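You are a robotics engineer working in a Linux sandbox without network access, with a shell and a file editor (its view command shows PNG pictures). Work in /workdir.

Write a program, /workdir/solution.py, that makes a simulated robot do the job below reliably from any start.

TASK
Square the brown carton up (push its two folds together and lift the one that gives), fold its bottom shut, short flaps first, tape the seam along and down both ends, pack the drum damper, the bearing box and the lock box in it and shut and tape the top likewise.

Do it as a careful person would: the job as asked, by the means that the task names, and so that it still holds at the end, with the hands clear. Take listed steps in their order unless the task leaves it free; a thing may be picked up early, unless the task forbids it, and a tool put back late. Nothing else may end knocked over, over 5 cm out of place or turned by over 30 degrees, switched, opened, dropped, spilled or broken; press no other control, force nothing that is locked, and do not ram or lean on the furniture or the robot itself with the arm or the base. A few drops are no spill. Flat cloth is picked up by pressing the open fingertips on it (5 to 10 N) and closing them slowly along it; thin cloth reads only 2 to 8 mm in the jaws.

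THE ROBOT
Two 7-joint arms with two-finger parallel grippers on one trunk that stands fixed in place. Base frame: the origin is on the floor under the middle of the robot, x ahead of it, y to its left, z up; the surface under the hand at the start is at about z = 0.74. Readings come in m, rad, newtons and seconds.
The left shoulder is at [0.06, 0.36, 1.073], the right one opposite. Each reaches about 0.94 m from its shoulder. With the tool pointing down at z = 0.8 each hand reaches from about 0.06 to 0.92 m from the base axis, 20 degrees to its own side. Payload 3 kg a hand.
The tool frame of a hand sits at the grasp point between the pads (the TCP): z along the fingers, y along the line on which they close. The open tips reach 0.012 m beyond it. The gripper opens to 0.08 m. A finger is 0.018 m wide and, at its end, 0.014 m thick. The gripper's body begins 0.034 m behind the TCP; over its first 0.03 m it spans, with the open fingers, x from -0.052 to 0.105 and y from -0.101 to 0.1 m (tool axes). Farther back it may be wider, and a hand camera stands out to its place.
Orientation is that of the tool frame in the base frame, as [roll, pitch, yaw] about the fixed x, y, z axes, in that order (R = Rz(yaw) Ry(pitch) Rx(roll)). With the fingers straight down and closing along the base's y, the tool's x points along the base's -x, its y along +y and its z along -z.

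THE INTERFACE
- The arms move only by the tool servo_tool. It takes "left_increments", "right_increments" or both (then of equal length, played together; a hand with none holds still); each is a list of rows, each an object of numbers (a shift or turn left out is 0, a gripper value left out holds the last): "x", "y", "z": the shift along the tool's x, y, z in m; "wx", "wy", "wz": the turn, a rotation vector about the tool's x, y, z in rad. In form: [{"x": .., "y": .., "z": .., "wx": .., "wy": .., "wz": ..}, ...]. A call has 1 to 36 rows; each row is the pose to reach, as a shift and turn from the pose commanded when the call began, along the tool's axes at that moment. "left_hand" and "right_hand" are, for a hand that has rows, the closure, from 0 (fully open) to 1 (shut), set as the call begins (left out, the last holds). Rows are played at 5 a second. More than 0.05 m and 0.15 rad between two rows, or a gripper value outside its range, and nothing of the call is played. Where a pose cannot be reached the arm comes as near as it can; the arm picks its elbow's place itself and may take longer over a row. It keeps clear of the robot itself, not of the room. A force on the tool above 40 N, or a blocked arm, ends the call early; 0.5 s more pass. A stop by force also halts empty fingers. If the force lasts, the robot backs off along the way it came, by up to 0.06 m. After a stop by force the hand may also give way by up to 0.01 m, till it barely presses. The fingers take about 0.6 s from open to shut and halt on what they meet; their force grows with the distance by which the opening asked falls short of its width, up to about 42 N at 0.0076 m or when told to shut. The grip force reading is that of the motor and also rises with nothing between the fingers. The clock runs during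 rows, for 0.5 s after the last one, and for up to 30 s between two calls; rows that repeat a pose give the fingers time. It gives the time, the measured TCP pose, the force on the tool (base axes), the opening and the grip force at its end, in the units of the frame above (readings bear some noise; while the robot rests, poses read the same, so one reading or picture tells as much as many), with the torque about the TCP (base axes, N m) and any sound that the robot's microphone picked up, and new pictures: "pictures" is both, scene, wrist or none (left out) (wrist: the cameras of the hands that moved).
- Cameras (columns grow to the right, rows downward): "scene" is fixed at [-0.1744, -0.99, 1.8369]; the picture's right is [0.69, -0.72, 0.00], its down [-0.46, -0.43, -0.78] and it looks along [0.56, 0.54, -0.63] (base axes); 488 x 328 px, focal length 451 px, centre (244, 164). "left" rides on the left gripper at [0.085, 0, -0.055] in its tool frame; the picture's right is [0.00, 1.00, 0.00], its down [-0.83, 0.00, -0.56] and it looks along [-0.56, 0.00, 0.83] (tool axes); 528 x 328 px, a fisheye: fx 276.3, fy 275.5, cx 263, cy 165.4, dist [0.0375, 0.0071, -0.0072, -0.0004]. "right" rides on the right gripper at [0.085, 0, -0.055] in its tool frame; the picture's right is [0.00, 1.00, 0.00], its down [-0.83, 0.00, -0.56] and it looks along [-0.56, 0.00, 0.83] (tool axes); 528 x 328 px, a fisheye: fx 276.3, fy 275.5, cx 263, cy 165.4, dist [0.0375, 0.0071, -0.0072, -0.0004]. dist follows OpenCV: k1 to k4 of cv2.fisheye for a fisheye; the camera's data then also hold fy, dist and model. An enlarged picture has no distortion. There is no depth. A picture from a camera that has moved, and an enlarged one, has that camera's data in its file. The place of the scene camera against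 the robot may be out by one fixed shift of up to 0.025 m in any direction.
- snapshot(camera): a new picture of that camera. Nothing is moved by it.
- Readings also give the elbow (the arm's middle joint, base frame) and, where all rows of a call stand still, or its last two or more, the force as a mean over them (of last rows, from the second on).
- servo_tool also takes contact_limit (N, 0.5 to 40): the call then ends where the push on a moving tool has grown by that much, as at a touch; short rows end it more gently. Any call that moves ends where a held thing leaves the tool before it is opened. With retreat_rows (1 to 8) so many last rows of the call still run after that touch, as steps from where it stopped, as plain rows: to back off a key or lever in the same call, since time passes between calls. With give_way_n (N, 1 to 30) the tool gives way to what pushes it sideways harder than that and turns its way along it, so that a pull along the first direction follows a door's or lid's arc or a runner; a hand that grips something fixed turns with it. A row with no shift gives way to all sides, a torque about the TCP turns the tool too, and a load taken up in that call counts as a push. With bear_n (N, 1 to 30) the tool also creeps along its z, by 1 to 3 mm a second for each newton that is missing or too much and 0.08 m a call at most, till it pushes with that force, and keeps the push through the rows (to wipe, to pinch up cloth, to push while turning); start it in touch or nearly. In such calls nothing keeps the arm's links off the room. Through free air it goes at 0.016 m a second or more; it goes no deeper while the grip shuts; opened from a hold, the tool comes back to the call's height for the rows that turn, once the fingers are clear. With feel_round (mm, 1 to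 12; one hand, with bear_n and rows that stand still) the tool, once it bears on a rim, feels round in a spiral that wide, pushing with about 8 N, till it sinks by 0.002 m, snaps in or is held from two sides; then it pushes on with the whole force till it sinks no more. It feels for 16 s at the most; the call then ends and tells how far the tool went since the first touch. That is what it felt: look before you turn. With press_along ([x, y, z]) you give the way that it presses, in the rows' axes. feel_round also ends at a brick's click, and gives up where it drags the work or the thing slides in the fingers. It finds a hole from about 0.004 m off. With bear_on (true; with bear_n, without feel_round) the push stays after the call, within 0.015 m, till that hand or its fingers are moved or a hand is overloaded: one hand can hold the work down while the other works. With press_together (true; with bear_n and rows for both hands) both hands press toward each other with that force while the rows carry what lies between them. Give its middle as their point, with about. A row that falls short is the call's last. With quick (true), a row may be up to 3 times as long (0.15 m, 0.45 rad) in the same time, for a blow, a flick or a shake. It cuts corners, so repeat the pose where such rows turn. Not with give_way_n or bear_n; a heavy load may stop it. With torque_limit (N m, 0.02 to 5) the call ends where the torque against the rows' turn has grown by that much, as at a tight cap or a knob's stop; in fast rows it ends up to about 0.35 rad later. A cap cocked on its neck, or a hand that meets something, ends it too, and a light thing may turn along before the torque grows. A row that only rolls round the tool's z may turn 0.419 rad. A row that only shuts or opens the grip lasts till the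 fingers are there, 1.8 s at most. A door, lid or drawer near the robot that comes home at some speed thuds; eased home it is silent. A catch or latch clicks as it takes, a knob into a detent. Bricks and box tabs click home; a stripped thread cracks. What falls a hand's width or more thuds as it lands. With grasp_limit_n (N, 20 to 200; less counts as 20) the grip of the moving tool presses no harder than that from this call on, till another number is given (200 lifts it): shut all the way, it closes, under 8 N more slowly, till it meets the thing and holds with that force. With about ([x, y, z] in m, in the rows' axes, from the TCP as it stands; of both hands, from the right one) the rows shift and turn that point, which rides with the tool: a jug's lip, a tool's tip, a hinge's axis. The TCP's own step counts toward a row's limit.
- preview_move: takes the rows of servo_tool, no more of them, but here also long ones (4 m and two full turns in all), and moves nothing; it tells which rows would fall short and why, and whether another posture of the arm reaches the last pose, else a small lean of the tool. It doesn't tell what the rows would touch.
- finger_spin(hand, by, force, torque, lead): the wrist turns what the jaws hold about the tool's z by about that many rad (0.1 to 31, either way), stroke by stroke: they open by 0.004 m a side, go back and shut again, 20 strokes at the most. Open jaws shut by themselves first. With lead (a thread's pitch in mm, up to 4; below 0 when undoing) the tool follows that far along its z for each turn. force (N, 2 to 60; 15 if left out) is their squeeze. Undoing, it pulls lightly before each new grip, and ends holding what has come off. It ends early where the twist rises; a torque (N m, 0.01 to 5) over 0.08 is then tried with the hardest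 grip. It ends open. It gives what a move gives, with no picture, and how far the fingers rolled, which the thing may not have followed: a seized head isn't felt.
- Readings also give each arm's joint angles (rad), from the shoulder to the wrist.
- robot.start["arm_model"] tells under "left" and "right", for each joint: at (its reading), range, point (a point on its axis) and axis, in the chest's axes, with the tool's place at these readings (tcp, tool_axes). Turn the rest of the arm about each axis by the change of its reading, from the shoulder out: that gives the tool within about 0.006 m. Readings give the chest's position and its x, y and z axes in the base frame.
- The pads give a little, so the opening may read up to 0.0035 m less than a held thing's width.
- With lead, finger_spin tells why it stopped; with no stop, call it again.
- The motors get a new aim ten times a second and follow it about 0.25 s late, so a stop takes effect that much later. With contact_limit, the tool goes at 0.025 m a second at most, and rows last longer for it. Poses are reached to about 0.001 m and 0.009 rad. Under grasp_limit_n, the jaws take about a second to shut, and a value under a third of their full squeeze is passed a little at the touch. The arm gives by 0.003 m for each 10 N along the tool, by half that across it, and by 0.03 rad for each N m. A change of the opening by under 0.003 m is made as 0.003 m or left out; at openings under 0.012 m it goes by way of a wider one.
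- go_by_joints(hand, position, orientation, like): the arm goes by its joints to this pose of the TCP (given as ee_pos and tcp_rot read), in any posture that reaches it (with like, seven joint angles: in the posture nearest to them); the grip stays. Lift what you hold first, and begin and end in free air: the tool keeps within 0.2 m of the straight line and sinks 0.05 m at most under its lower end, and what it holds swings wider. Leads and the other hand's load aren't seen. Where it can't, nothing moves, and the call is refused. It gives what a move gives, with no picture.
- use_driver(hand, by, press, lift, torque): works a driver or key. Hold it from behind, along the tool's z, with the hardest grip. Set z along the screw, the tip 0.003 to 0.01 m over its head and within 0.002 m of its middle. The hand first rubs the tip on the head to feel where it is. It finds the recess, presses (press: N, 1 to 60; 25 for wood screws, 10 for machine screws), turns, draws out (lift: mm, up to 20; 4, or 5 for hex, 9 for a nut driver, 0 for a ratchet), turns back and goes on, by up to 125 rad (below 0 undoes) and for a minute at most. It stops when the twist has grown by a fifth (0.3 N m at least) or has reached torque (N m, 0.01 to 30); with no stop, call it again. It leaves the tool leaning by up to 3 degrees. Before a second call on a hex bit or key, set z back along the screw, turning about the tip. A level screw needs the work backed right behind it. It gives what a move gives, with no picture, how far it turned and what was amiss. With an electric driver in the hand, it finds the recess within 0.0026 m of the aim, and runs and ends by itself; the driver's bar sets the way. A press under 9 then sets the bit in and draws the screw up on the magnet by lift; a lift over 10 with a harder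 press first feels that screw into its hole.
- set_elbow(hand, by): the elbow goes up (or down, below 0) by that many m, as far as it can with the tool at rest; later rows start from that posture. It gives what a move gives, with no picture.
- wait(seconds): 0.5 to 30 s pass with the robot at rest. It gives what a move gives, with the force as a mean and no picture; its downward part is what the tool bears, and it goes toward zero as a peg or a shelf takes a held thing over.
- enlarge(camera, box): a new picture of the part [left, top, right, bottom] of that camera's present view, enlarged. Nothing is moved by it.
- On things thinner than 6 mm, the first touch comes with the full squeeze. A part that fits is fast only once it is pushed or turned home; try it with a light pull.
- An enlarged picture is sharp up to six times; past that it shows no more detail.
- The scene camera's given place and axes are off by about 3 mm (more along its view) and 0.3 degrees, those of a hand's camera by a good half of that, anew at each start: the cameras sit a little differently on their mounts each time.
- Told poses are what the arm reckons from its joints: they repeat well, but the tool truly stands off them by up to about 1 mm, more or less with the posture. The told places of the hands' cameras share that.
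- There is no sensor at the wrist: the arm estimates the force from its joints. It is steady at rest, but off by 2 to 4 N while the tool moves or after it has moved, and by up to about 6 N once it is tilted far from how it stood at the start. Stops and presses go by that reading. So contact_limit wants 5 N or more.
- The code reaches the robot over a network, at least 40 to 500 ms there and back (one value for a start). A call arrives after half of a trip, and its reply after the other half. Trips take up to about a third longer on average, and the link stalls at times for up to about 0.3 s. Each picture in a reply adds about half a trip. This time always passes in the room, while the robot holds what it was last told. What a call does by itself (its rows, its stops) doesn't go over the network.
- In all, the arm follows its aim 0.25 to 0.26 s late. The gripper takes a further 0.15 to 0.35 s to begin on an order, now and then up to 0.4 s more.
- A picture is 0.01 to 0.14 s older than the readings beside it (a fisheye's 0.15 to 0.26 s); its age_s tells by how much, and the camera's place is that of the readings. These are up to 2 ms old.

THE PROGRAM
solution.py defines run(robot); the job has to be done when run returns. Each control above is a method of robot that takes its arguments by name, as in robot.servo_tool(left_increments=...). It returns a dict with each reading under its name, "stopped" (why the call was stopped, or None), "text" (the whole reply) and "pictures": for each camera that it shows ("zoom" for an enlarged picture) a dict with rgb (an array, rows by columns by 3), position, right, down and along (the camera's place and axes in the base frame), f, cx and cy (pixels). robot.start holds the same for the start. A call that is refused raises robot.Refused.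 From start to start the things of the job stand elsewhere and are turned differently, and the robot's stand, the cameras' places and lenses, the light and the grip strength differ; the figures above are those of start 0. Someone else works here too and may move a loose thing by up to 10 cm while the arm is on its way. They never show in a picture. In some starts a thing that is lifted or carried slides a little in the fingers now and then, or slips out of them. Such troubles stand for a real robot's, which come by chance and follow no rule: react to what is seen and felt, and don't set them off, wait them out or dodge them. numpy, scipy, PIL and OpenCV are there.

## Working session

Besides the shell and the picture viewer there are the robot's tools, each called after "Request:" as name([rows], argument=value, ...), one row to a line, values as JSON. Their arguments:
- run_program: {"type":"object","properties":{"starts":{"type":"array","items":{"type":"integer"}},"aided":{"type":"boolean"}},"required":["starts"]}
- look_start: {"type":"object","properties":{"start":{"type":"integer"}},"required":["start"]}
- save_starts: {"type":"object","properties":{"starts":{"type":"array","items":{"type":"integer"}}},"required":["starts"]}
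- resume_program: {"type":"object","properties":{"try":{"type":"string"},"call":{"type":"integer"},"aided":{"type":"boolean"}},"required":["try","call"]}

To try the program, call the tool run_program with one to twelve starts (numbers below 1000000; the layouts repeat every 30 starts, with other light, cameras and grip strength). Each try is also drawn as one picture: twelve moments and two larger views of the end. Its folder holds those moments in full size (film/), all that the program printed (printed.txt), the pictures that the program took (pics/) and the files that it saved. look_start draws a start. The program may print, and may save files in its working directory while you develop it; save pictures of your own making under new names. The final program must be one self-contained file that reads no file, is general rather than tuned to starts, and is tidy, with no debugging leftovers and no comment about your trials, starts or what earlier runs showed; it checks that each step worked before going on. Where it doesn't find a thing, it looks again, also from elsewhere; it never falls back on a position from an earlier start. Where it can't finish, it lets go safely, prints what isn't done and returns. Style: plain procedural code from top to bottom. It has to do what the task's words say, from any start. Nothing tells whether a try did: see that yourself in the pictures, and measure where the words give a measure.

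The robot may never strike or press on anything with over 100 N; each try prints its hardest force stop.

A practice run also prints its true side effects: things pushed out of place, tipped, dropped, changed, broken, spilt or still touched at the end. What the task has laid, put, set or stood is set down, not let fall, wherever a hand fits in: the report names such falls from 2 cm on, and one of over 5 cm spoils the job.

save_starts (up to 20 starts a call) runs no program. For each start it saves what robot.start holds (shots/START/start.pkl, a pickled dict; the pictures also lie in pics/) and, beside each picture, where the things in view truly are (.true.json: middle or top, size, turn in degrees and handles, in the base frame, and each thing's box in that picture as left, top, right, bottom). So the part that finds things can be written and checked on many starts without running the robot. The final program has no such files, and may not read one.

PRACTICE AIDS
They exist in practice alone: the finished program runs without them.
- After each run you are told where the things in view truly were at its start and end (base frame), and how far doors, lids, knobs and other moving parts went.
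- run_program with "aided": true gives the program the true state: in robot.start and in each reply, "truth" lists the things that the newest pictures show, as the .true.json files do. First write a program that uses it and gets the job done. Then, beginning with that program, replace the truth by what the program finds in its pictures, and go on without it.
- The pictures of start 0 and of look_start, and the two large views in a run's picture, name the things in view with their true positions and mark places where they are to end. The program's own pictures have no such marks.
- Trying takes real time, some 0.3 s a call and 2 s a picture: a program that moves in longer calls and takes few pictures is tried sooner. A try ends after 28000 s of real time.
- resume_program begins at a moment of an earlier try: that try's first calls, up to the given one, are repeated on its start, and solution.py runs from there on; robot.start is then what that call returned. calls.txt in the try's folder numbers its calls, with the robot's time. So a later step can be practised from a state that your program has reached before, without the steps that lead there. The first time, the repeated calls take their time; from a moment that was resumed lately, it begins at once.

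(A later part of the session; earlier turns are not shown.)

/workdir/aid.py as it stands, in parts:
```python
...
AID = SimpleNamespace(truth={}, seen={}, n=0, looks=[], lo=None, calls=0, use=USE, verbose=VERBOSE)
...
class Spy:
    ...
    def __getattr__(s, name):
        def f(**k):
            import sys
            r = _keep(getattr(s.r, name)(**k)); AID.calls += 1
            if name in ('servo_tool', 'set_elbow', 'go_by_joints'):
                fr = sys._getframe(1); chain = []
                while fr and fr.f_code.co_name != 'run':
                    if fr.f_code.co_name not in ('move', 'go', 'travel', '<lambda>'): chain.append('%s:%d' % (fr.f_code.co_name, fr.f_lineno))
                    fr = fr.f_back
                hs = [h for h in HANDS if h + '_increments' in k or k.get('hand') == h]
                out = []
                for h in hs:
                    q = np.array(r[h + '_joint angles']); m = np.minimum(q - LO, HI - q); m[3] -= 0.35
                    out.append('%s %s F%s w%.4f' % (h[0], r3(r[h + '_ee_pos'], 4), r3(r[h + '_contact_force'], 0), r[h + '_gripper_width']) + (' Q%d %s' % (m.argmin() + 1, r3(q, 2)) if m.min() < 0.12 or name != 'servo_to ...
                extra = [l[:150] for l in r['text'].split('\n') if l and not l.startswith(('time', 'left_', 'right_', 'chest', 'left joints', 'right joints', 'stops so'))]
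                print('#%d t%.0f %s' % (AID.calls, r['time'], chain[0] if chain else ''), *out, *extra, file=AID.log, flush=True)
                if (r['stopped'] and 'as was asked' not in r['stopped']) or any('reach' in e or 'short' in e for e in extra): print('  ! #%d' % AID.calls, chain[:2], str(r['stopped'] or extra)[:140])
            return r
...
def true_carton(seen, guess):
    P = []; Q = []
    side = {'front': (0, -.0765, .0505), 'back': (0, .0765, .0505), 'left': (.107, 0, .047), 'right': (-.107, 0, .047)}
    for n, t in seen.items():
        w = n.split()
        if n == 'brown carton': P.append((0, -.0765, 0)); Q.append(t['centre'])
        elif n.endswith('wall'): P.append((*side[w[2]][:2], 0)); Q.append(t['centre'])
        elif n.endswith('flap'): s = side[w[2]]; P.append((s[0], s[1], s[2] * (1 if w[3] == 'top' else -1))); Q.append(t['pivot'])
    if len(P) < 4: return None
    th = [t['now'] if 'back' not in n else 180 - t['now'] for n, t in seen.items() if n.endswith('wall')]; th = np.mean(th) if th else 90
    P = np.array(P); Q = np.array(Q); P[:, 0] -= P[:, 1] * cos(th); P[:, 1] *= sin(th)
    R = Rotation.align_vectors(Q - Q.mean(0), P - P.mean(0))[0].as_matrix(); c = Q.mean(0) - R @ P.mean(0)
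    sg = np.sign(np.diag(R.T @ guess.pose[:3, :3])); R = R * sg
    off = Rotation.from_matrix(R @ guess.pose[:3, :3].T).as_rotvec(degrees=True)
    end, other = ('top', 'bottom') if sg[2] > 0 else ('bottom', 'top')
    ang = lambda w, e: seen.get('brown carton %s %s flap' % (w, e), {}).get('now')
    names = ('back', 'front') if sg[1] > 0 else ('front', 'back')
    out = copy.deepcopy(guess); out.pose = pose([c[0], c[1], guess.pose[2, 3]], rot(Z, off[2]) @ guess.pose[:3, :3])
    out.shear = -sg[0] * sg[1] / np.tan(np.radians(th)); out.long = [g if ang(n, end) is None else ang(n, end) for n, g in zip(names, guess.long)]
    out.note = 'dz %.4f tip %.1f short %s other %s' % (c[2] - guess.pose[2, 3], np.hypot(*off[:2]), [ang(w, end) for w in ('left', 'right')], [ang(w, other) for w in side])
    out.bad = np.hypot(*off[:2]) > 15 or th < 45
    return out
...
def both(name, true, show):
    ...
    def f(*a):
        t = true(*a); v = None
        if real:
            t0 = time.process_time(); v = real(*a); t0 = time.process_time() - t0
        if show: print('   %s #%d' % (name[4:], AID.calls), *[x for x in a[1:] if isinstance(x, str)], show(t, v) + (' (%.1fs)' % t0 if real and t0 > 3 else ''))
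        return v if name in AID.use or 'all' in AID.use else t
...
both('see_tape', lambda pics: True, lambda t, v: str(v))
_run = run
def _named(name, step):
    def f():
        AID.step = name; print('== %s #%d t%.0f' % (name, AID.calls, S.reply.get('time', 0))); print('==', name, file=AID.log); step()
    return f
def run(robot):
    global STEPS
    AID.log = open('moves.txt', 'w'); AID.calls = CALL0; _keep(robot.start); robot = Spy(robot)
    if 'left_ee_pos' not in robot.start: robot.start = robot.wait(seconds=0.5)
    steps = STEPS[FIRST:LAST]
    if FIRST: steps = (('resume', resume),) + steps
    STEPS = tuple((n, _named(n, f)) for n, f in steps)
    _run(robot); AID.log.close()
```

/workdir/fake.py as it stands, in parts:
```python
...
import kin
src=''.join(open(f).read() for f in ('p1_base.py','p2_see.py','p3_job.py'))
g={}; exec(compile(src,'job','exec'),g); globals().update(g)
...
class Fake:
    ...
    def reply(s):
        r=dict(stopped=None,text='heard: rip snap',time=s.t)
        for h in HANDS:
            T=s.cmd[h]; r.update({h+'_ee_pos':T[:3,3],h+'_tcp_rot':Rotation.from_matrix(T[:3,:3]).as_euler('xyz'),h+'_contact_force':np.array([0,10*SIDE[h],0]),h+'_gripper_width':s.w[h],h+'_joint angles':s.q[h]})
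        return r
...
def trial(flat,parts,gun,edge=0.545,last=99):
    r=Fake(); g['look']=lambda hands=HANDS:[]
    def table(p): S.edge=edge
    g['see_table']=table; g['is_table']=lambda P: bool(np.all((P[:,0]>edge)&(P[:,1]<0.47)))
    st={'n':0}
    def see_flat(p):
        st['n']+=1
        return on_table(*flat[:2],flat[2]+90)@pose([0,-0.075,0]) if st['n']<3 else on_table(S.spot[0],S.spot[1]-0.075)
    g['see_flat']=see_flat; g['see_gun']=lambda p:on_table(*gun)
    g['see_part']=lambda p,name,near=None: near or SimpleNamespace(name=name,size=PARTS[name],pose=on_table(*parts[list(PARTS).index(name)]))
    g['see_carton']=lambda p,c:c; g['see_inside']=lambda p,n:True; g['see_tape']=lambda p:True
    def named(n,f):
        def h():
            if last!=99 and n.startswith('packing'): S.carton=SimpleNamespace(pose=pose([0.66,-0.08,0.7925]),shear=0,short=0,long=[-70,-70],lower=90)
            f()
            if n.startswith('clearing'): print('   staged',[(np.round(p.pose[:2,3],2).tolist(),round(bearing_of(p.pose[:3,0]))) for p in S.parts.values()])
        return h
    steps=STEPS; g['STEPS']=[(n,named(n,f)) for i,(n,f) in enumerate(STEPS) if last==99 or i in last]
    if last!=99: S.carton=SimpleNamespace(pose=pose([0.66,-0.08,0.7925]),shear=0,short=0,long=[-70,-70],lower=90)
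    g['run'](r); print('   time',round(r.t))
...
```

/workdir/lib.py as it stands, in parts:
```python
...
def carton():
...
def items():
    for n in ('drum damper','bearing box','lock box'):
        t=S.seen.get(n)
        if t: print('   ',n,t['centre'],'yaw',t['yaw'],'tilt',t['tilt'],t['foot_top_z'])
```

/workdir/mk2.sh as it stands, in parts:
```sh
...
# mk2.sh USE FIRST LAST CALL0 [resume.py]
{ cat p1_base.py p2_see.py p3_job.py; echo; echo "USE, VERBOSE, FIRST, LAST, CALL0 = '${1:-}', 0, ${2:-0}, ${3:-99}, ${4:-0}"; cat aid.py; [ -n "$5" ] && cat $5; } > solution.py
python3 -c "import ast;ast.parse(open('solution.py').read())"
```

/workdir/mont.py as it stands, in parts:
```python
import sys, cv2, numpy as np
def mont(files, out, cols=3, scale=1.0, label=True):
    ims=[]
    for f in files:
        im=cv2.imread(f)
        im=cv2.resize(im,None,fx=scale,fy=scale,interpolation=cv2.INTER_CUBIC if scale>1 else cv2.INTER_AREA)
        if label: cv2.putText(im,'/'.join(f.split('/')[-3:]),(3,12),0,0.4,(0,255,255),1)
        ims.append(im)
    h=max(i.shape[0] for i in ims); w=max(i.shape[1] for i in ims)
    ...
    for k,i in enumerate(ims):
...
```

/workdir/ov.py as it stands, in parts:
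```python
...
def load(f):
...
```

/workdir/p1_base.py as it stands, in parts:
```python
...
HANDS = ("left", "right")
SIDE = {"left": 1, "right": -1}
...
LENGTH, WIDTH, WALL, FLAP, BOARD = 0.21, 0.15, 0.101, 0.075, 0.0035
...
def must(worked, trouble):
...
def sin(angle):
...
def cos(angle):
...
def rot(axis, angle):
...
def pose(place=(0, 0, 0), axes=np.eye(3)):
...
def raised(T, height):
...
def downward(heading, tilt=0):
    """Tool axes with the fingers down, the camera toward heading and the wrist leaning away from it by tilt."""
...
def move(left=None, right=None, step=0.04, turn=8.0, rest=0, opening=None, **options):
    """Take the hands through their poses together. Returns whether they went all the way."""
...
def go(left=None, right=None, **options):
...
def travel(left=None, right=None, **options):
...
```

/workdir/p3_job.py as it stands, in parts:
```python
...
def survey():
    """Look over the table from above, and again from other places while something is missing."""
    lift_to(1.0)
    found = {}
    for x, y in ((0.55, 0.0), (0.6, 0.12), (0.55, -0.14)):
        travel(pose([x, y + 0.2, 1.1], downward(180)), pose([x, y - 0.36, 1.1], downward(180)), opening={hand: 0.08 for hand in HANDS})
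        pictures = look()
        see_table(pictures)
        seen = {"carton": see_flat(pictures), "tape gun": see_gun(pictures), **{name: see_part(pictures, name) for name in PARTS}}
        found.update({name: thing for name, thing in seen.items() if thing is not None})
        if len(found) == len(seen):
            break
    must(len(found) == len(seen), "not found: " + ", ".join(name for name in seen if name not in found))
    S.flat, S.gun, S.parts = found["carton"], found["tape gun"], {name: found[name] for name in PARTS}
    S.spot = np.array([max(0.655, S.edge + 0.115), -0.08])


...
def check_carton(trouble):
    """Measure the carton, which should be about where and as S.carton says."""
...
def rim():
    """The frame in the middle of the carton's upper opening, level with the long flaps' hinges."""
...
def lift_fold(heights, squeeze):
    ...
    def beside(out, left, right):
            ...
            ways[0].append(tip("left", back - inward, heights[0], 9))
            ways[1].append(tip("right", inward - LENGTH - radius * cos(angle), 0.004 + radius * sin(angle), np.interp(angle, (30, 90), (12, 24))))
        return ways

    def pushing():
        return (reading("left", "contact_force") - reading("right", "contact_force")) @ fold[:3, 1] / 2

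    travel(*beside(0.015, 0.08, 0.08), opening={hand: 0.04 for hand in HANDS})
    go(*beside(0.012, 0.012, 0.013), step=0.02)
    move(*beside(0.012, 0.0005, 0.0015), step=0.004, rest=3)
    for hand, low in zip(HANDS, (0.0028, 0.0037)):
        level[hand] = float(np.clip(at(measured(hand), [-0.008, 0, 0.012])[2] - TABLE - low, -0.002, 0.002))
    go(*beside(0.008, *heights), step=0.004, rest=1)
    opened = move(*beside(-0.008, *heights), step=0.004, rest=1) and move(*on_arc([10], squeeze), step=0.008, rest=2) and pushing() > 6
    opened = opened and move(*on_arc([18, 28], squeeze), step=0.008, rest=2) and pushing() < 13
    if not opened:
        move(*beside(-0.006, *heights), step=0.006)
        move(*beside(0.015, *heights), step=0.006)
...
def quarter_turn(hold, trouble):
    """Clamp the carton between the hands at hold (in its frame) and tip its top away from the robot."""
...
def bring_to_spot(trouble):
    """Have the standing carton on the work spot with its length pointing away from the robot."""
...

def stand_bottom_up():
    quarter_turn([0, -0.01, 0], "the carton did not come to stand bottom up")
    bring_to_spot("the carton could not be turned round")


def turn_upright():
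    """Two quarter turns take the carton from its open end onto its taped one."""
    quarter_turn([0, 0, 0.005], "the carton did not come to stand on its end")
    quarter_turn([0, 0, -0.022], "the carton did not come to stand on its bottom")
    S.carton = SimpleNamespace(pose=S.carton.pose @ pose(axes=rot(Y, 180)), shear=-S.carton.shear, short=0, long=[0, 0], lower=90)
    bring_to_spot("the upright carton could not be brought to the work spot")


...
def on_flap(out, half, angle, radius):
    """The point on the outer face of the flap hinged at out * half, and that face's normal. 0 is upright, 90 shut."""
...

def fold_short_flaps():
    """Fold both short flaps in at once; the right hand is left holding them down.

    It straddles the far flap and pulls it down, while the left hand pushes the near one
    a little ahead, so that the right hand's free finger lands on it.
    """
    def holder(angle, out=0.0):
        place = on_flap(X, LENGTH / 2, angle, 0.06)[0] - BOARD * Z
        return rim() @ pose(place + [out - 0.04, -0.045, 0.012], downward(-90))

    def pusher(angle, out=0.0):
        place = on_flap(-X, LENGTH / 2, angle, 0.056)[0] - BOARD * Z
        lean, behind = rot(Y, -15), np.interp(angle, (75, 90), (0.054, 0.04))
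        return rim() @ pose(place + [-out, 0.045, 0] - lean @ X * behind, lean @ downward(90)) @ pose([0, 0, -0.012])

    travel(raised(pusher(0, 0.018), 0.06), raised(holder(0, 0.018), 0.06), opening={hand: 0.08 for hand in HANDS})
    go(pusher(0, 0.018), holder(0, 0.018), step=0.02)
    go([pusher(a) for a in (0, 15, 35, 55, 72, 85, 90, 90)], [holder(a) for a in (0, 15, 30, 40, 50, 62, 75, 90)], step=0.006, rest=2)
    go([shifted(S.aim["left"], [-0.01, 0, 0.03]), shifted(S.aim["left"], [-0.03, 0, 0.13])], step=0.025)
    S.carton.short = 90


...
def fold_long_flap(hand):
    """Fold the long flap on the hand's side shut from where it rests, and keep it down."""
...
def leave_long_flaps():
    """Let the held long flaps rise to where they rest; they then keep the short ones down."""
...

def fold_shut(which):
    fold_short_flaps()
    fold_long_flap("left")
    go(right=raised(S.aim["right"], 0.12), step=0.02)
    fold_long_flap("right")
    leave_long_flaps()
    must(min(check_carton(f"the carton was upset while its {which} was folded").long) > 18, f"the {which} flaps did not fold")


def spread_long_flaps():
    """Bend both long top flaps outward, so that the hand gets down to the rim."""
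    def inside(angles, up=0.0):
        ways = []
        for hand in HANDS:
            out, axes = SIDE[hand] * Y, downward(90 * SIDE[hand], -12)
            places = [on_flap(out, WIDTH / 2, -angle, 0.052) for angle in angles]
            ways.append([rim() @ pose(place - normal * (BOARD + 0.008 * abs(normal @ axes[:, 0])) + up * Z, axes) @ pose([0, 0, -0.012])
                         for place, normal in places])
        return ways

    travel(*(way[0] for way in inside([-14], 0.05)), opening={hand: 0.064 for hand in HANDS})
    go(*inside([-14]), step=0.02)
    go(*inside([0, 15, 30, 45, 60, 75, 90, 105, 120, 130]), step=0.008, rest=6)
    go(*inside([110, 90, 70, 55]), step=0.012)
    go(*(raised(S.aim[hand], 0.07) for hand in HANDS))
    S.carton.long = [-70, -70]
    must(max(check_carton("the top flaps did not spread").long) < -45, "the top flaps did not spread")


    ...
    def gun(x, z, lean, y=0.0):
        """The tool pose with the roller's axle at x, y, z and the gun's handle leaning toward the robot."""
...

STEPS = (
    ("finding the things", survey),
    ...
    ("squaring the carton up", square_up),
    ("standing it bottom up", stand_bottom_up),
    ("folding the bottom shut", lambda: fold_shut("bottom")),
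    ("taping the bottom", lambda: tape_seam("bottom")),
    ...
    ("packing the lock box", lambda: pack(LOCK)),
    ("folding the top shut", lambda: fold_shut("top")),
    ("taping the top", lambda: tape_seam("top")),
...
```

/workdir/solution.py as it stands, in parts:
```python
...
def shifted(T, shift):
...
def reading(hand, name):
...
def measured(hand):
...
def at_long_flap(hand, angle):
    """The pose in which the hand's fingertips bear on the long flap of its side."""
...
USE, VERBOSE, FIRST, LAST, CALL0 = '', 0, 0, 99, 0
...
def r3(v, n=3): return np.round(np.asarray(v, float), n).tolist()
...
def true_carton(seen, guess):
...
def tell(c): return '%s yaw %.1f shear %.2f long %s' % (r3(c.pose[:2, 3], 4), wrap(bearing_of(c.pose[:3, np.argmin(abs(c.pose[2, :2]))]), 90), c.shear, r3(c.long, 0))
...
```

View /workdir/runs/038_start6/film.png

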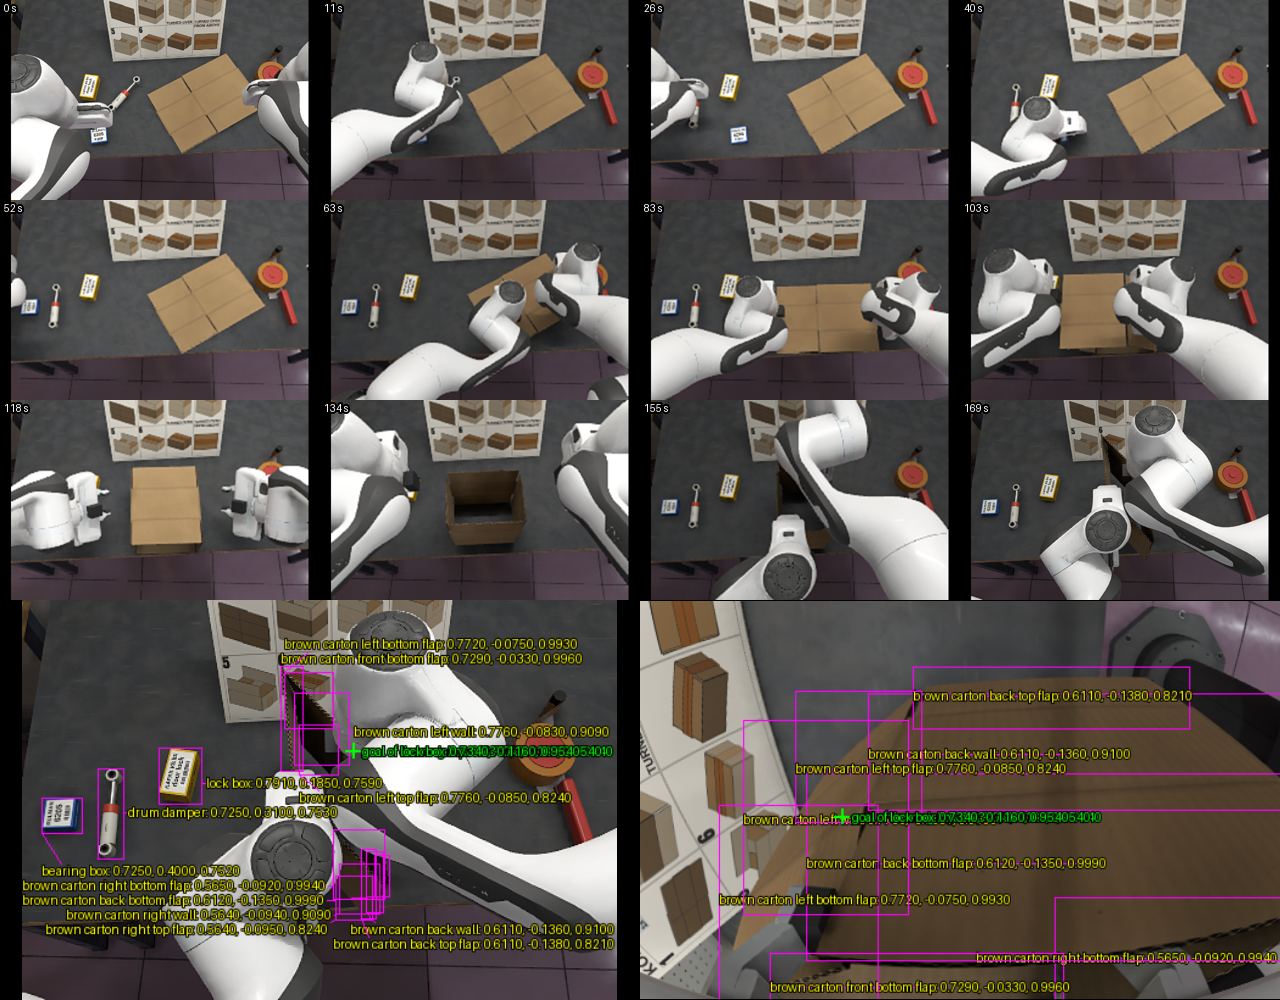

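```bash
cd /workdir && cat e6.py; echo ------; cat e8.py; echo; cut -c1-170 runs/017*/printed.txt | grep -v "^t" | head -30; echo; cut -c1-170 runs/021*/printed.txt | head -40
```

```text
def run(robot):
    begin(robot); snap(); C=carton()
    F=pose([*C[:2,3],0.74+0.173],rot(Z,np.degrees(np.arctan2(-C[0,0],C[1,0]))))
    def tip(s,phi,r=0.04,tau=35,x=0.02):
        a=np.radians(phi); o=s*Y; t=np.radians(tau)
        R=aim(-o*np.sin(t)-Z*np.cos(t),-X); n=o*np.cos(a)+Z*np.sin(a); d=-o*np.sin(a)+Z*np.cos(a)
        return F@pose(o*0.105+X*x+d*r+n*(0.0035+0.012*abs(n@R[:,1])),R)@pose([0,0,-0.012])
    def both(angs,**k): return dict(left=[tip(1,a,**k) for a in angs],right=[tip(-1,a,**k) for a in angs])
    for hold,top in ((0,125),(0,125),(30,125),(90,125),(0,140),(30,140)):
        move(**both([40,60,80,90,100,110,120,top]),rest=2,pictures='scene'); carton()
        for i in range(hold//30): robot.wait(seconds=30)
        move(**both([90,70,50,40]),rest=1,pictures='scene',quiet=True); print('hold',hold,end=''); carton()
    move(**both([60,75,90],r=0.06),rest=4,pictures='scene'); carton()
    move(**both([60,40],r=0.06),rest=4)
------
def run(robot):
    begin(robot); snap(); C=carton()
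    F=pose([*C[:2,3],0.74+0.1765],rot(Z,np.degrees(np.arctan2(C[1,0],C[0,0]))))
    def tip(s,phi,r=None,lean=None,x=0):
        r=r or max(0.066-phi*0.0004,0.048); lean=lean or 30+max(0,phi-45)*0.3
        a=np.radians(phi); o=s*Y; t=np.radians(lean)
        R=aim(-o*np.cos(t)-Z*np.sin(t),o*np.sin(t)-Z*np.cos(t)); n=o*np.cos(a)+Z*np.sin(a); d=-o*np.sin(a)+Z*np.cos(a)
        return F@pose(X*x+o*0.075+d*r+n*(0.0035+0.008*abs(n@R[:,0])),R)@pose([0,0,-0.012])
    def hold(h): return F@pose([0,-0.04,h],rot(Z,90)@DOWN)@pose([0,0,-0.012])
    move(right=[hold(0.12),hold(0.04)],grip={'right':0})
    move(right=hold(-0.001),step=0.008,rest=2,pictures='scene'); carton()
    move(left=[shifted(tip(1,0),[0,0.08,0.05]),shifted(tip(1,0),[0,0.012,0.002])],grip={'left':0.2},rest=1)
    for angs in ((0,10,20,30,40),(50,60,70),(80,90)):
        move(left=[tip(1,a) for a in angs],step=0.005,rest=2,pictures='scene'); status(); carton()
    move(right=[hold(0.10),shifted(hold(0.12),[0,-0.08,0])],step=0.02,rest=1,pictures='scene'); status(); carton()
    move(right=[shifted(tip(-1,0),[0,-0.06,0.04]),shifted(tip(-1,0),[0,-0.012,0.002])],grip={'right':0.2},rest=1)
    for angs in ((0,10,20,30,40),(50,60,70,80,90)):
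        move(right=[tip(-1,a) for a in angs],step=0.005,rest=2,pictures='scene'); status(); carton()
    def both(angs): return {h:[tip(s,a,0.048) for a in angs] for h,s in zip(HANDS,(1,-1))}
    move(**both((95,100)),step=0.006,rest=2,pictures='scene'); carton()
    robot.wait(seconds=5)
    move(**both((80,60,45,30)),rest=1,pictures='scene'); carton()
    move(left=shifted(S.cmd['left'],[0,0.1,0.08]),right=shifted(S.cmd['right'],[0,-0.1,0.08]),pictures='scene'); carton()

   C [0.695, -0.18, 0.8663] x [-0.005, 1.0, 0.0] z [0.0, 0.0, -1.0] err 0.0034 bw=94 lw=86 rw=86
   q left [-0.176, 0.86, 0.834, 1.524, 0.084, 0.67, 0.3] [0.3418, 0.348, 1.237]
   q right [-0.204, 0.496, 0.12, 1.712, 0.712, 1.134, -0.482] [0.2799, -0.3959, 1.312]
   C [0.6965, -0.1797, 0.8678] x [-0.006, 1.0, -0.005] z [0.011, -0.005, -1.0] err 0.0035 bw=94 lb=10 lw=86 rb=9 rw=86
   C [0.697, -0.178, 0.8691] x [-0.007, 1.0, 0.0] z [0.014, 0.0, -1.0] err 0.0025 bw=93 lb=21 lw=87 rb=16 rw=87
   C [0.699, -0.177, 0.8689] x [-0.001, 1.0, 0.0] z [0.032, 0.0, -0.999] err 0.0021 bw=92 lb=42 lw=88 rb=38 rw=88
   C [0.6965, -0.1745, 0.8663] x [-0.007, 1.0, 0.0] z [-0.0, 0.0, -1.0] err 0.0010 bw=92 lb=58 lw=88 rb=49 rw=88
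   C [0.6961, -0.1745, 0.8663] x [-0.011, 1.0, 0.0] z [-0.0, -0.0, -1.0] err 0.0017 bw=92 fb=-6 lb=81 lw=88 rb=82 rw=88
   C [0.6946, -0.1745, 0.8663] x [-0.014, 1.0, 0.0] z [-0.0, -0.0, -1.0] err 0.0019 bw=92 fb=-1 ft=1 lb=42 lw=88 rb=43 rw=88
   C [0.6955, -0.178, 0.8663] x [-0.011, 1.0, -0.0] z [0.0, -0.0, -1.0] err 0.0018 bw=92 fb=-5 lb=82 lw=88 rb=85 rw=88
   C [0.6942, -0.1775, 0.8663] x [-0.009, 1.0, 0.0] z [0.0, 0.0, -1.0] err 0.0022 bw=92 fb=-1 ft=1 lb=48 lw=88 rb=50 rw=88
   C [0.695, -0.178, 0.8663] x [-0.008, 1.0, -0.0] z [0.0, -0.0, -1.0] err 0.0016 bb=-1 bw=92 fb=-5 ft=1 lb=101 lw=88 rb=106 rw=88
   C [0.6924, -0.178, 0.8663] x [-0.006, 1.0, -0.0] z [-0.001, -0.0, -1.0] err 0.0024 bb=-1 bw=93 fb=-1 ft=1 lb=54 lw=87 rb=57 rw=87
   C [0.6935, -0.179, 0.8663] x [-0.0, 1.0, 0.0] z [-0.0, 0.0, -1.0] err 0.0020 bb=-2 bw=92 fb=-2 ft=1 lb=114 lw=88 rb=121 rw=88
   C [0.6906, -0.1805, 0.8663] x [0.007, 1.0, 0.0] z [0.0, 0.0, -1.0] err 0.0022 bb=-2 bw=92 fb=-1 ft=1 lb=62 lw=88 rb=65 rw=88
   C [0.6906, -0.1805, 0.8663] x [0.007, 1.0, 0.0] z [0.0, 0.0, -1.0] err 0.0022 bb=-2 bw=92 fb=-1 ft=1 lb=62 lw=88 rb=65 rw=88

   C [0.684, -0.1217, 0.8663] x [1.0, -0.024, -0.0] z [-0.0, -0.0, -1.0] err 0.0022 bw=93 fb=-1 ft=1 lb=62 lw=87 rb=65 rw=87
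t195.3 r [0.6828, -0.1619, 0.9689] F[1.1, 0.1, -0.2] w0.0797  
t197.8 r [0.6832, -0.1618, 0.9285] F[1.1, 1.0, 2.8] w0.0795  
   C [0.683, -0.122, 0.8663] x [1.0, -0.024, -0.0] z [-0.0, -0.0, -1.0] err 0.0022 bw=93 fb=-1 ft=1 lb=90 lw=87 rb=90 rw=87
t202.5 l [0.6872, -0.0172, 0.9912] F[3.4, -1.5, -2.1] w0.0641  
t206.6 l [0.687, -0.0638, 0.9682] F[0.3, 3.3, 4.7] w0.064  
t206.6 l [0.687, -0.0638, 0.9682] F[0.3, 3.3, 4.7] w0.064 r [0.683, -0.1623, 0.9282] F[0.8, -1.4, 3.1] w0.0797  
   C [0.6838, -0.1247, 0.8663] x [1.0, -0.024, 0.0] z [0.0, 0.0, -1.0] err 0.0024 bt=2 bw=93 fb=32 ft=-1 lb=90 lw=87 rb=90 rw=87
t209.3 l [0.6866, -0.0788, 0.9518] F[2.7, 0.9, 3.5] w0.0643  
t209.3 l [0.6866, -0.0788, 0.9518] F[2.7, 0.9, 3.5] w0.0643 r [0.6829, -0.1619, 0.9281] F[1.3, -0.1, 2.8] w0.0797  
   C [0.6837, -0.1247, 0.8663] x [1.0, -0.023, 0.001] z [0.001, -0.0, -1.0] err 0.0026 bt=2 bw=93 fb=63 ft=-1 lb=90 lw=87 rb=90 rw=87
t211.6 l [0.6865, -0.0859, 0.9385] F[1.6, 1.1, 2.9] w0.0643  
t211.6 l [0.6865, -0.0859, 0.9385] F[1.6, 1.1, 2.9] w0.0643 r [0.6829, -0.1622, 0.9282] F[0.9, 0.0, 3.3] w0.0797  
   C [0.6835, -0.125, 0.8663] x [1.0, -0.022, 0.0] z [0.0, -0.0, -1.0] err 0.0018 bt=3 bw=93 fb=83 ft=-1 lb=90 lw=87 rb=90 rw=87
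t215.2 r [0.683, -0.2421, 1.0478] F[1.1, 1.7, -0.3] w0.0797  
t215.2 l [0.6865, -0.0858, 0.9378] F[2.5, 0.0, 2.3] w0.0643 r [0.683, -0.2421, 1.0478] F[1.1, 1.7, -0.3] w0.0797  
   C [0.6832, -0.125, 0.8663] x [1.0, -0.024, 0.0] z [0.0, 0.0, -1.0] err 0.0024 bt=3 bw=93 fb=84 ft=-1 lb=90 lw=87 rb=89 rw=87
t218.9 r [0.6821, -0.2268, 0.9903] F[2.4, -0.8, 2.8] w0.0637  
t223.0 r [0.683, -0.1799, 0.9674] F[2.7, -5.2, 11.9] w0.0638  
t223.0 l [0.6864, -0.0846, 0.9375] F[1.3, 2.2, 1.4] w0.0643 r [0.683, -0.1799, 0.9674] F[2.7, -5.2, 11.9] w0.0638  
   C [0.683, -0.1236, 0.8663] x [1.0, -0.026, -0.0] z [-0.0, -0.0, -1.0] err 0.0022 bb=38 bt=2 bw=92 fb=85 lb=90 lw=88 rb=89 rw=88
t226.5 r [0.6833, -0.1596, 0.9364] F[1.7, -4.9, 9.9] w0.0636  
t226.5 l [0.6864, -0.0847, 0.9374] F[1.4, 2.0, 0.8] w0.0643 r [0.6833, -0.1596, 0.9364] F[1.7, -4.9, 9.9] w0.0636  
   C [0.6833, -0.1236, 0.8663] x [1.0, -0.026, -0.0] z [-0.0, -0.0, -1.0] err 0.0023 bb=87 bt=2 bw=92 fb=85 lb=90 lw=88 rb=90 rw=88
t228.3 l [0.6865, -0.0861, 0.9335] F[3.2, 1.7, 7.2] w0.0643 r [0.6835, -0.1574, 0.9341] F[-0.5, -4.3, 18.4] w0.0636  
   C [0.6833, -0.123, 0.8663] x [1.0, -0.024, 0.0] z [0.0, -0.0, -1.0] err 0.0024 bb=90 bt=1 bw=92 fb=90 lb=90 lw=88 rb=90 rw=88
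t236.4 l [0.6862, -0.058, 0.9664] F[3.3, -1.8, -4.0] w0.0641 r [0.6824, -0.1863, 0.9653] F[3.8, 0.3, 1.3] w0.0637  
   C [0.683, -0.1235, 0.8663] x [1.0, -0.027, 0.0] z [0.0, -0.0, -1.0] err 0.0019 bb=52 bt=1 bw=92 fb=53 lb=89 lw=88 rb=89 rw=88
t238.5 l [0.6859, 0.0427, 1.0464] F[3.0, -1.2, -4.6] w0.0641 r [0.6824, -0.2867, 1.0458] F[3.9, -1.2, 0.4] w0.0637  
   C [0.683, -0.1235, 0.8663] x [1.0, -0.027, 0.0] z [0.0, -0.0, -1.0] err 0.0019 bb=52 bt=1 bw=92 fb=53 lb=89 lw=88 rb=89 rw=88
```

```bash
cd /workdir && python3 - <<'E'
s=open('p3_job.py').read()
old=s[s.index("def stand_bottom_up():"):s.index("def turn_upright():")]
s=s.replace(old,'')
s=s.replace('''def fold_short_flaps():''','''def crease_short_flaps():
    """Bend both short flaps far in, so that they rest more than half shut. The carton's length lies across.

    The hands push along one line, since the carton, open at both ends, would otherwise be sheared flat.
    """
    def tips(angles, out=0.0, up=0.0):
        ways = [], []
        for hand, way in zip(HANDS, ways):
            axes = rot(Y, 38 * SIDE[hand]) @ downward(90)
            for angle in angles:
                place, normal = on_flap(SIDE[hand] * X, LENGTH / 2, angle, np.interp(angle, (0, 60), (0.055, 0.04)))
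                place = place + normal * (out + 0.012 * abs(normal @ axes[:, 1])) + [0, 0.03, up - BOARD]
                way.append(rim() @ pose(place, axes) @ pose([0, 0, -0.012]))
        return ways

    travel(*(way[0] for way in tips([0], 0.04, 0.05)), opening={hand: 0 for hand in HANDS})
    go(*tips([0], 0.012), step=0.02)
    go(*tips([0, 20, 40, 60, 80, 100, 115, 125]), step=0.008, rest=45)
    go(*tips([110, 90, 70, 55]), step=0.015)
    go(*tips([55], 0.07, 0.04))
    S.carton.short = 68


def fold_short_flaps():''')
old=s[s.index("def fold_shut(which):"):s.index("def spread_long_flaps")]
new='''def fold_long_flaps(which):
    """Fold the long flaps over the short ones, which the right hand holds down."""
    S.carton.short = 90
    fold_long_flap("left")
    go(right=raised(S.aim["right"], 0.12), step=0.02)
    fold_long_flap("right")
    leave_long_flaps()
    must(min(check_carton(f"the carton was upset while its {which} was folded").long) > 18, f"the {which} flaps did not fold")


def shut_bottom():
    crease_short_flaps()
    must(check_carton("the carton was upset while its bottom was folded").short > 50, "the short bottom flaps did not fold")
    bring_to_spot("the carton could not be turned round")
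    hold = rim() @ pose([0, -0.042, 0.011], downward(-90))
    travel(right=raised(hold, 0.1), opening={"right": 0.08})
    go(right=raised(hold, 0.045))
    go(right=hold, step=0.008, rest=2)
    fold_long_flaps("bottom")


def shut_top():
    fold_short_flaps()
    fold_long_flaps("top")


'''
s=s.replace(old,new)
s=s.replace('''[-0.03, 0, 0.13])], step=0.025)
    S.carton.short = 90
''','''[-0.03, 0, 0.13])], step=0.025)
''')
s=s.replace('''    ("standing it bottom up", stand_bottom_up),
    ("folding the bottom shut", lambda: fold_shut("bottom")),''','''    ("standing it bottom up", lambda: quarter_turn([0, -0.01, 0], "the carton did not come to stand bottom up")),
    ("folding the bottom shut", shut_bottom),''').replace('("folding the top shut", lambda: fold_shut("top"))','("folding the top shut", shut_top)')
s=s.replace('''    go(*beside(0.012, 0.012, 0.013), step=0.02)
    move(*beside(0.012, 0.0005, 0.0015), step=0.004, rest=3)''','''    go(*beside(0.012, 0.007, 0.008), step=0.015, rest=1)
    move(*beside(0.012, 0.001, 0.002), step=0.001, rest=3)''')
s=s.replace("S.spot = np.array([max(0.655, S.edge + 0.115), -0.08])","S.spot = np.array([max(0.655, S.edge + 0.115), np.clip(S.gun[1, 3] + 0.43, -0.08, -0.04)])")
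open('p3_job.py','w').write(s)
s=open('aid.py').read()
s=s.replace("        AID.step = name; print(","        AID.states[name] = dict(call=AID.calls, S=dump({k: v for k, v in vars(S).items() if k in ('spot', 'edge', 'carton', 'gun', 'parts', 'flat', 'table', 'white')})); json.dump(AID.states, open('states.json', 'w'))\n        AID.step = name; print(")
s=s.replace("_run = run\n",'''_run = run
AID.states = {}
def dump(v):
    if isinstance(v, SimpleNamespace): return {'__ns': dump(vars(v))}
    if isinstance(v, dict): return {k: dump(x) for k, x in v.items()}
    if isinstance(v, np.ndarray): return {'__a': v.tolist()}
    if isinstance(v, tuple): return {'__t': [dump(x) for x in v]}
    if isinstance(v, list): return [dump(x) for x in v]
    return v.item() if isinstance(v, np.generic) else v
def undump(v):
    if isinstance(v, dict):
        if '__ns' in v: return SimpleNamespace(**undump(v['__ns']))
        if '__a' in v: return np.array(v['__a'])
        if '__t' in v: return tuple(map(undump, v['__t']))
        return {k: undump(x) for k, x in v.items()}
    return [undump(x) for x in v] if isinstance(v, list) else v
def resume(): vars(S).update(undump(STATE))
''')
s=s.replace("    out.note = ","    sh = [ang(w, end) for w in ('left', 'right') if ang(w, end) is not None]; out.short = min(sh) if sh else guess.short\n    out.note = ")
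# terse log on the console, the full one in a file
s=s.replace("if show: print('   %s #%d'","if show: print(file=None if AID.verbose or name == 'see_carton' else AID.log, end=''); print('   %s #%d'").replace("if real and t0 > 3 else ''))","if real and t0 > 3 else ''), file=AID.seelog, flush=True)")
s=s.replace("print('== %s #%d t%.0f' % (name, AID.calls, S.reply.get('time', 0)));","print('== %s #%d t%.0f' % (name, AID.calls, S.reply.get('time', 0)), file=AID.seelog, flush=True);")
s=s.replace("AID.log = open('moves.txt', 'w');","AID.log = open('moves.txt', 'w'); AID.seelog = open('seen.txt', 'w');")
s=s.replace("str(r['stopped'] or extra)[:140])","str(r['stopped'] or extra)[:140], file=AID.seelog, flush=True)")
open('aid.py','w').write(s)
E
cat > mk3.py <<'E'
#!/usr/bin/env python3
# mk3.py USE [RUN STEPNUMBER [LAST]] : builds solution.py with the shim, resuming at a step of an earlier run
import sys,json,ast
a=sys.argv[1:]+['']*4; first,last,call,state=0,99,0,None
if a[1]:
    st=json.load(open('runs/%s/states.json'%a[1])); first=int(a[2]); last=int(a[3] or 99)
    src=open('p3_job.py').read(); import re
    name=re.findall(r'^    \("([a-z ]+)", ',src[src.index('STEPS = ('):],re.M)[first]
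    call,state=st[name]['call'],st[name]['S']; print('resume',a[1],'call',call,name)
s=''.join(open(f).read() for f in ('p1_base.py','p2_see.py','p3_job.py'))+'\nUSE, VERBOSE, FIRST, LAST, CALL0 = %r, 0, %d, %d, %d\nSTATE = %r\n'%(a[0],first,last,call,state)+open('aid.py').read()
ast.parse(s); open('solution.py','w').write(s)
E
python3 - <<'E'
import json
L=json.load(open('/workdir/runs/038_start6/looks.json'))
l=[x for x in L if x['call']==72][0]; c=l['carton']
import numpy as np
P=np.array(c['pose']); P[:2,3]=[0.6496,-0.08]
def T(x,y,a):
    a=np.radians(a); return {'__a':[[np.cos(a),-np.sin(a),0,x],[np.sin(a),np.cos(a),0,y],[0,0,1,.74],[0,0,0,1]]}
PARTS={"drum damper":((0.166,0.026,0.027),(.725,.31,0)),"bearing box":((0.056,0.056,0.024),(.725,.4,0)),"lock box":((0.09,0.05,0.038),(.791,.185,-11))}
S=dict(spot={'__a':[.66,-.08]},edge=.545,gun=T(.762,-.5,6),flat=T(.66,-.155,0),carton={'__ns':dict(pose={'__a':P.tolist()},shear=0,short=0,long=[0,0],lower=0)},
 parts={n:{'__ns':dict(name=n,size={'__t':list(s)},pose=T(*p))} for n,(s,p) in PARTS.items()})
json.dump({'folding the bottom shut':dict(call=72,S=S)},open('/workdir/runs/038_start6/states.json','w'))
E
sed -i "s/g\['see_carton'\]=lambda p,c:c/g['see_carton']=lambda p,c:c/" fake.py; python3 fake.py 6 | cut -c1-190; python3 mk3.py '' 038_start6 4; sed -n 70,74p runs/038_start6/calls.txt | cut -c1-100
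```

```text
start 6
   staged [([0.73, 0.29], 0), ([0.73, 0.38], 0), ([0.79, 0.18], -11)]
The carton is packed and taped at the bottom and the top.
   time 590
resume 038_start6 call 72 folding the bottom shut
70 134.7 s wait
71 134.8 s snapshot
72 135.0 s snapshot
73 136.9 s servo_tool
74 138.1 s servo_tool
```

Request:
resume_program(try="038_start6", call=72, aided=true)

```text
start 6: the program ran to its end; ended at 205 s after 32 calls; force stops 2, the hardest at 46 N; side effects: none; picture: runs/039_start6/film.png
truly, at the start (base frame, m): brown carton middle [0.692, -0.172, 0.742], turned -63.0 degrees; drum damper middle [0.761, 0.059, 0.753], turned -41.0 degrees; brown carton inside top [0.653, -0.192, 0.818], turned -63.0 degrees; bearing box middle [0.61, 0.147, 0.752], turned -84.0 degrees; lock box middle [0.791, 0.185, 0.759], turned -11.0 degrees; brown carton back bottom flap middle [0.68, -0.346, 0.751], turned to 0.0 degrees (shut 90.0, open 0.0); brown carton front bottom flap middle [0.613, -0.212, 0.742], turned to 0.0 degrees (shut 90.0, open 0.0); brown carton back wall middle [0.759, -0.306, 0.751], turned to 178.0 degrees (shut 90.0, open 0.0); brown carton left bottom flap middle [0.603, -0.183, 0.748], turned to 0.0 degrees (shut 90.0, open 0.0); red tape gun middle [0.762, -0.5, 0.769], turned 6.0 degrees; brown carton left wall middle [0.679, -0.145, 0.748], turned to 2.0 degrees (shut 90.0, open 0.0); brown carton back top flap middle [0.839, -0.267, 0.751], turned to 0.0 degrees (shut 90.0, open 0.0); brown carton front top flap middle [0.772, -0.133, 0.742], turned to 0.0 degrees (shut 90.0, open 0.0); brown carton left top flap middle [0.755, -0.107, 0.748], turned to 0.0 degrees (shut 90.0, open 0.0)
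truly, at the end (base frame, m): brown carton middle [0.659, -0.055, 0.866], turned -178.0 degrees; drum damper middle [0.725, 0.31, 0.753], turned 0.0 degrees; brown carton inside top [0.661, -0.132, 0.911], turned -178.0 degrees; bearing box middle [0.725, 0.4, 0.752], turned 0.0 degrees; lock box middle [0.791, 0.185, 0.759], turned -11.0 degrees; brown carton front bottom flap middle [0.659, -0.056, 0.955], turned to 1.0 degrees (shut 90.0, open 0.0); brown carton back bottom flap middle [0.662, -0.208, 0.955], turned to 0.4 degrees (shut 90.0, open 0.0); brown carton left bottom flap middle [0.731, -0.13, 0.925], turned to 71.7 degrees (shut 90.0, open 0.0); brown carton right bottom flap middle [0.59, -0.134, 0.925], turned to 71.5 degrees (shut 90.0, open 0.0); brown carton back wall middle [0.662, -0.209, 0.866], turned to 90.5 degrees (shut 90.0, open 0.0); brown carton right wall middle [0.554, -0.135, 0.866], turned to 89.5 degrees (shut 90.0, open 0.0); brown carton front top flap middle [0.659, -0.056, 0.778], turned to 0.8 degrees (shut 90.0, open 0.0); brown carton back top flap middle [0.662, -0.209, 0.778], turned to -1.0 degrees (shut 90.0, open 0.0); brown carton left top flap middle [0.768, -0.129, 0.782], turned to 0.0 degrees (shut 90.0, open 0.0); brown carton right top flap middle [0.554, -0.135, 0.782], turned to -0.0 degrees (shut 90.0, open 0.0); leaflet middle [1.006, -0.104, 0.873], turned -89.0 degrees
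truly, parts that move: brown carton back bottom flap turns from 90 (shut) to 0 (open) degrees: 0 at the start, -0.1 to 9.3 on the way, 0.4 at the end; brown carton front bottom flap turns from 90 (shut) to 0 (open) degrees: 0 at the start, 0 to 4.9 on the way, 1 at the end; brown carton back wall turns from 90 (shut) to 0 (open) degrees: 178 at the start, 45 to 178 on the way, 90.5 at the end; brown carton left bottom flap turns from 90 (shut) to 0 (open) degrees: 0 at the start, 0 to 120.1 on the way, 71.7 at the end; brown carton left wall turns from 90 (shut) to 0 (open) degrees: 2 at the start, 2 to 135 on the way, 89.5 at the end; brown carton back top flap turns from 90 (shut) to 0 (open) degrees: 0 at the start, -15.2 to 6.3 on the way, -1 at the end; brown carton front top flap turns from 90 (shut) to 0 (open) degrees: 0 at the start, -1.6 to 10.8 on the way, 0.8 at the end; brown carton left top flap turns from 90 (shut) to 0 (open) degrees: 0 at the start, 0 to 0 on the way, 0 at the end
Stopped: a hand was held up (stopped in row 12 (right hand): the force on the tool passed its limit at 46 N (the readings are from after the stop); the commanded pose is now the measured one). Not done: folding the bottom shut; taping the bottom; turning the carton upright; spreading the top flaps; packing the drum damper; packing the bearing box; packing the lock box; folding the top shut; taping the top.
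```

```bash
cd /workdir && cat runs/039_start6/seen.txt | cut -c1-220; cut -c1-200 runs/039_start6/moves.txt | tail -16; python3 mont.py v/a.png 2 1 runs/039_start6/film/09* runs/039_start6/film/10*
```

```text
== resume #72 t135
== folding the bottom shut #72 t135
   carton #82 [0.6485, -0.08] yaw -0.2 shear 0.01 long [0.0, 0.0] dz 0.0008 tip 0.0 short [71.7, 71.5] other [1.0, 0.7, 0.0, -0.0]
   carton #92 [0.66, -0.08] yaw 0.1 shear 0.02 long [0.0, -0.0] dz 0.0008 tip 0.0 short [71.6, 71.4] other [1.0, 0.7, 0.0, -0.0]
  ! #102 ['fold_long_flap:719', 'fold_long_flaps:735'] stopped in row 12 (right hand): the force on the tool passed its limit at 46 N (the readings are from after the stop); the commanded pose is
#86 t170 carry_by_flap:625 r [0.6597, -0.1565, 0.98] F[-2.0, 0.0, -0.0] w0.0032
#87 t173 set_jaws:205 r [0.6597, -0.1565, 0.98] F[-2.0, 1.0, -1.0] w0.0401
#88 t174 carry_by_flap:627 r [0.6599, -0.1563, 1.0295] F[-2.0, -1.0, -1.0] w0.0401
#89 t177 stand_by:299 l [0.6191, 0.1095, 1.1006] F[1.0, 2.0, 1.0] w0.0798 r [0.6196, -0.2691, 1.0997] F[0.0, 2.0, -1.0] w0.0800
#93 t180 shut_bottom:745 r [0.6596, -0.1216, 1.0269] F[-0.0, 0.0, 2.0] w0.0800
#94 t181 shut_bottom:746 r [0.6598, -0.1217, 0.9723] F[-0.0, -1.0, 0.0] w0.0800
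#95 t183 shut_bottom:747 r [0.6598, -0.1217, 0.9274] F[0.0, 0.0, 2.0] w0.0800
#96 t186 fold_long_flap:717 l [0.6588, 0.0904, 1.0566] F[0.0, 2.0, 2.0] w0.0638
#97 t188 fold_long_flap:718 l [0.6588, 0.0308, 0.9795] F[2.0, 3.0, 2.0] w0.0638
#98 t192 fold_long_flap:719 l [0.6594, -0.0413, 0.9341] F[1.0, 7.0, 5.0] w0.0639
#99 t194 fold_long_flaps:734 r [0.6599, -0.1213, 1.047] F[-1.0, 1.0, -0.0] w0.0800
#100 t197 fold_long_flap:717 r [0.66, -0.2501, 1.0563] F[4.0, 1.0, -0.0] w0.0640
#101 t199 fold_long_flap:718 r [0.6605, -0.1927, 0.9876] F[-1.0, -3.0, 20.0] w0.0640
#102 t202 fold_long_flap:719 r [0.6629, -0.1497, 0.9826] F[4.0, 2.0, -1.0] w0.0640 stopped in row 12 (right hand): the force on the tool passed its limit at 46 N (the readings are from after the stop)
#103 t203 lift_to:225 l [0.6618, -0.0352, 1.048] F[2.0, 0.0, 1.0] w0.0638 r [0.6623, -0.1528, 1.051] F[3.0, 0.0, 0.0] w0.0640
#104 t205 let_go:938 l [0.6615, -0.0356, 1.0484] F[2.0, 1.0, 1.0] w0.0798 r [0.662, -0.1526, 1.0513] F[3.0, 0.0, 0.0] w0.0800
```

View /workdir/v/a.png

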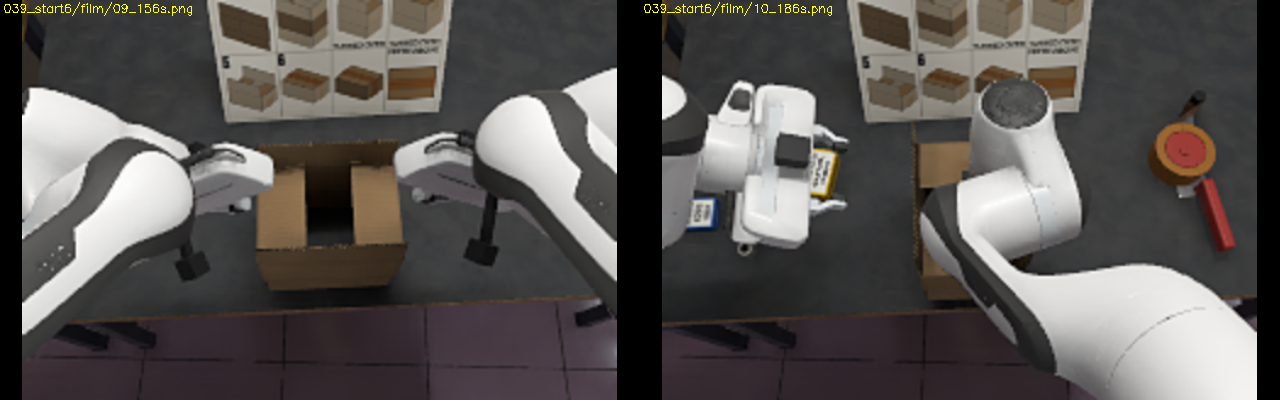

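```bash
cd /workdir && head -3 runs/039_start6/calls.txt; cat > x1.py <<'E'
def peek(tag=''):
    AID.seen = {}; r = S.robot.snapshot(camera='scene'); S.robot.snapshot(camera='left'); S.robot.snapshot(camera='right'); c = true_carton(AID.seen, S.carton)
    print(tag, tell(c), c.note, *['%s %s F%s' % (h[0], r3((measured(h) - S.aim[h])[:3, 3] * 1000, 1), r3(reading(h, 'contact_force'), 0)) for h in HANDS])
def exp():
    S.carton.pose = pose([0.66, -0.08, 0.8655]); peek('held')
    T = at_long_flap('left', -15); travel(shifted(T, [0, 0.06, 0.08]), opening={'left': 0.064}); go([shifted(T, [0, 0.04, 0.015]), T], step=0.025)
    for a in (-5, 4, 13, 23, 33):
        go(at_long_flap('left', a), step=0.008, rest=2); peek(a)
STEPS = STEPS[:4] + (('exp', exp),)
E
python3 mk3.py '' 039_start6 4 5; sed -i 's/, 4, 5, 72$/, 4, 5, 95/' solution.py; cat x1.py >> solution.py
```

```text
1 1.8 s servo_tool
2 2.9 s wait
3 3.0 s snapshot
resume 039_start6 call 72 folding the bottom shut
```

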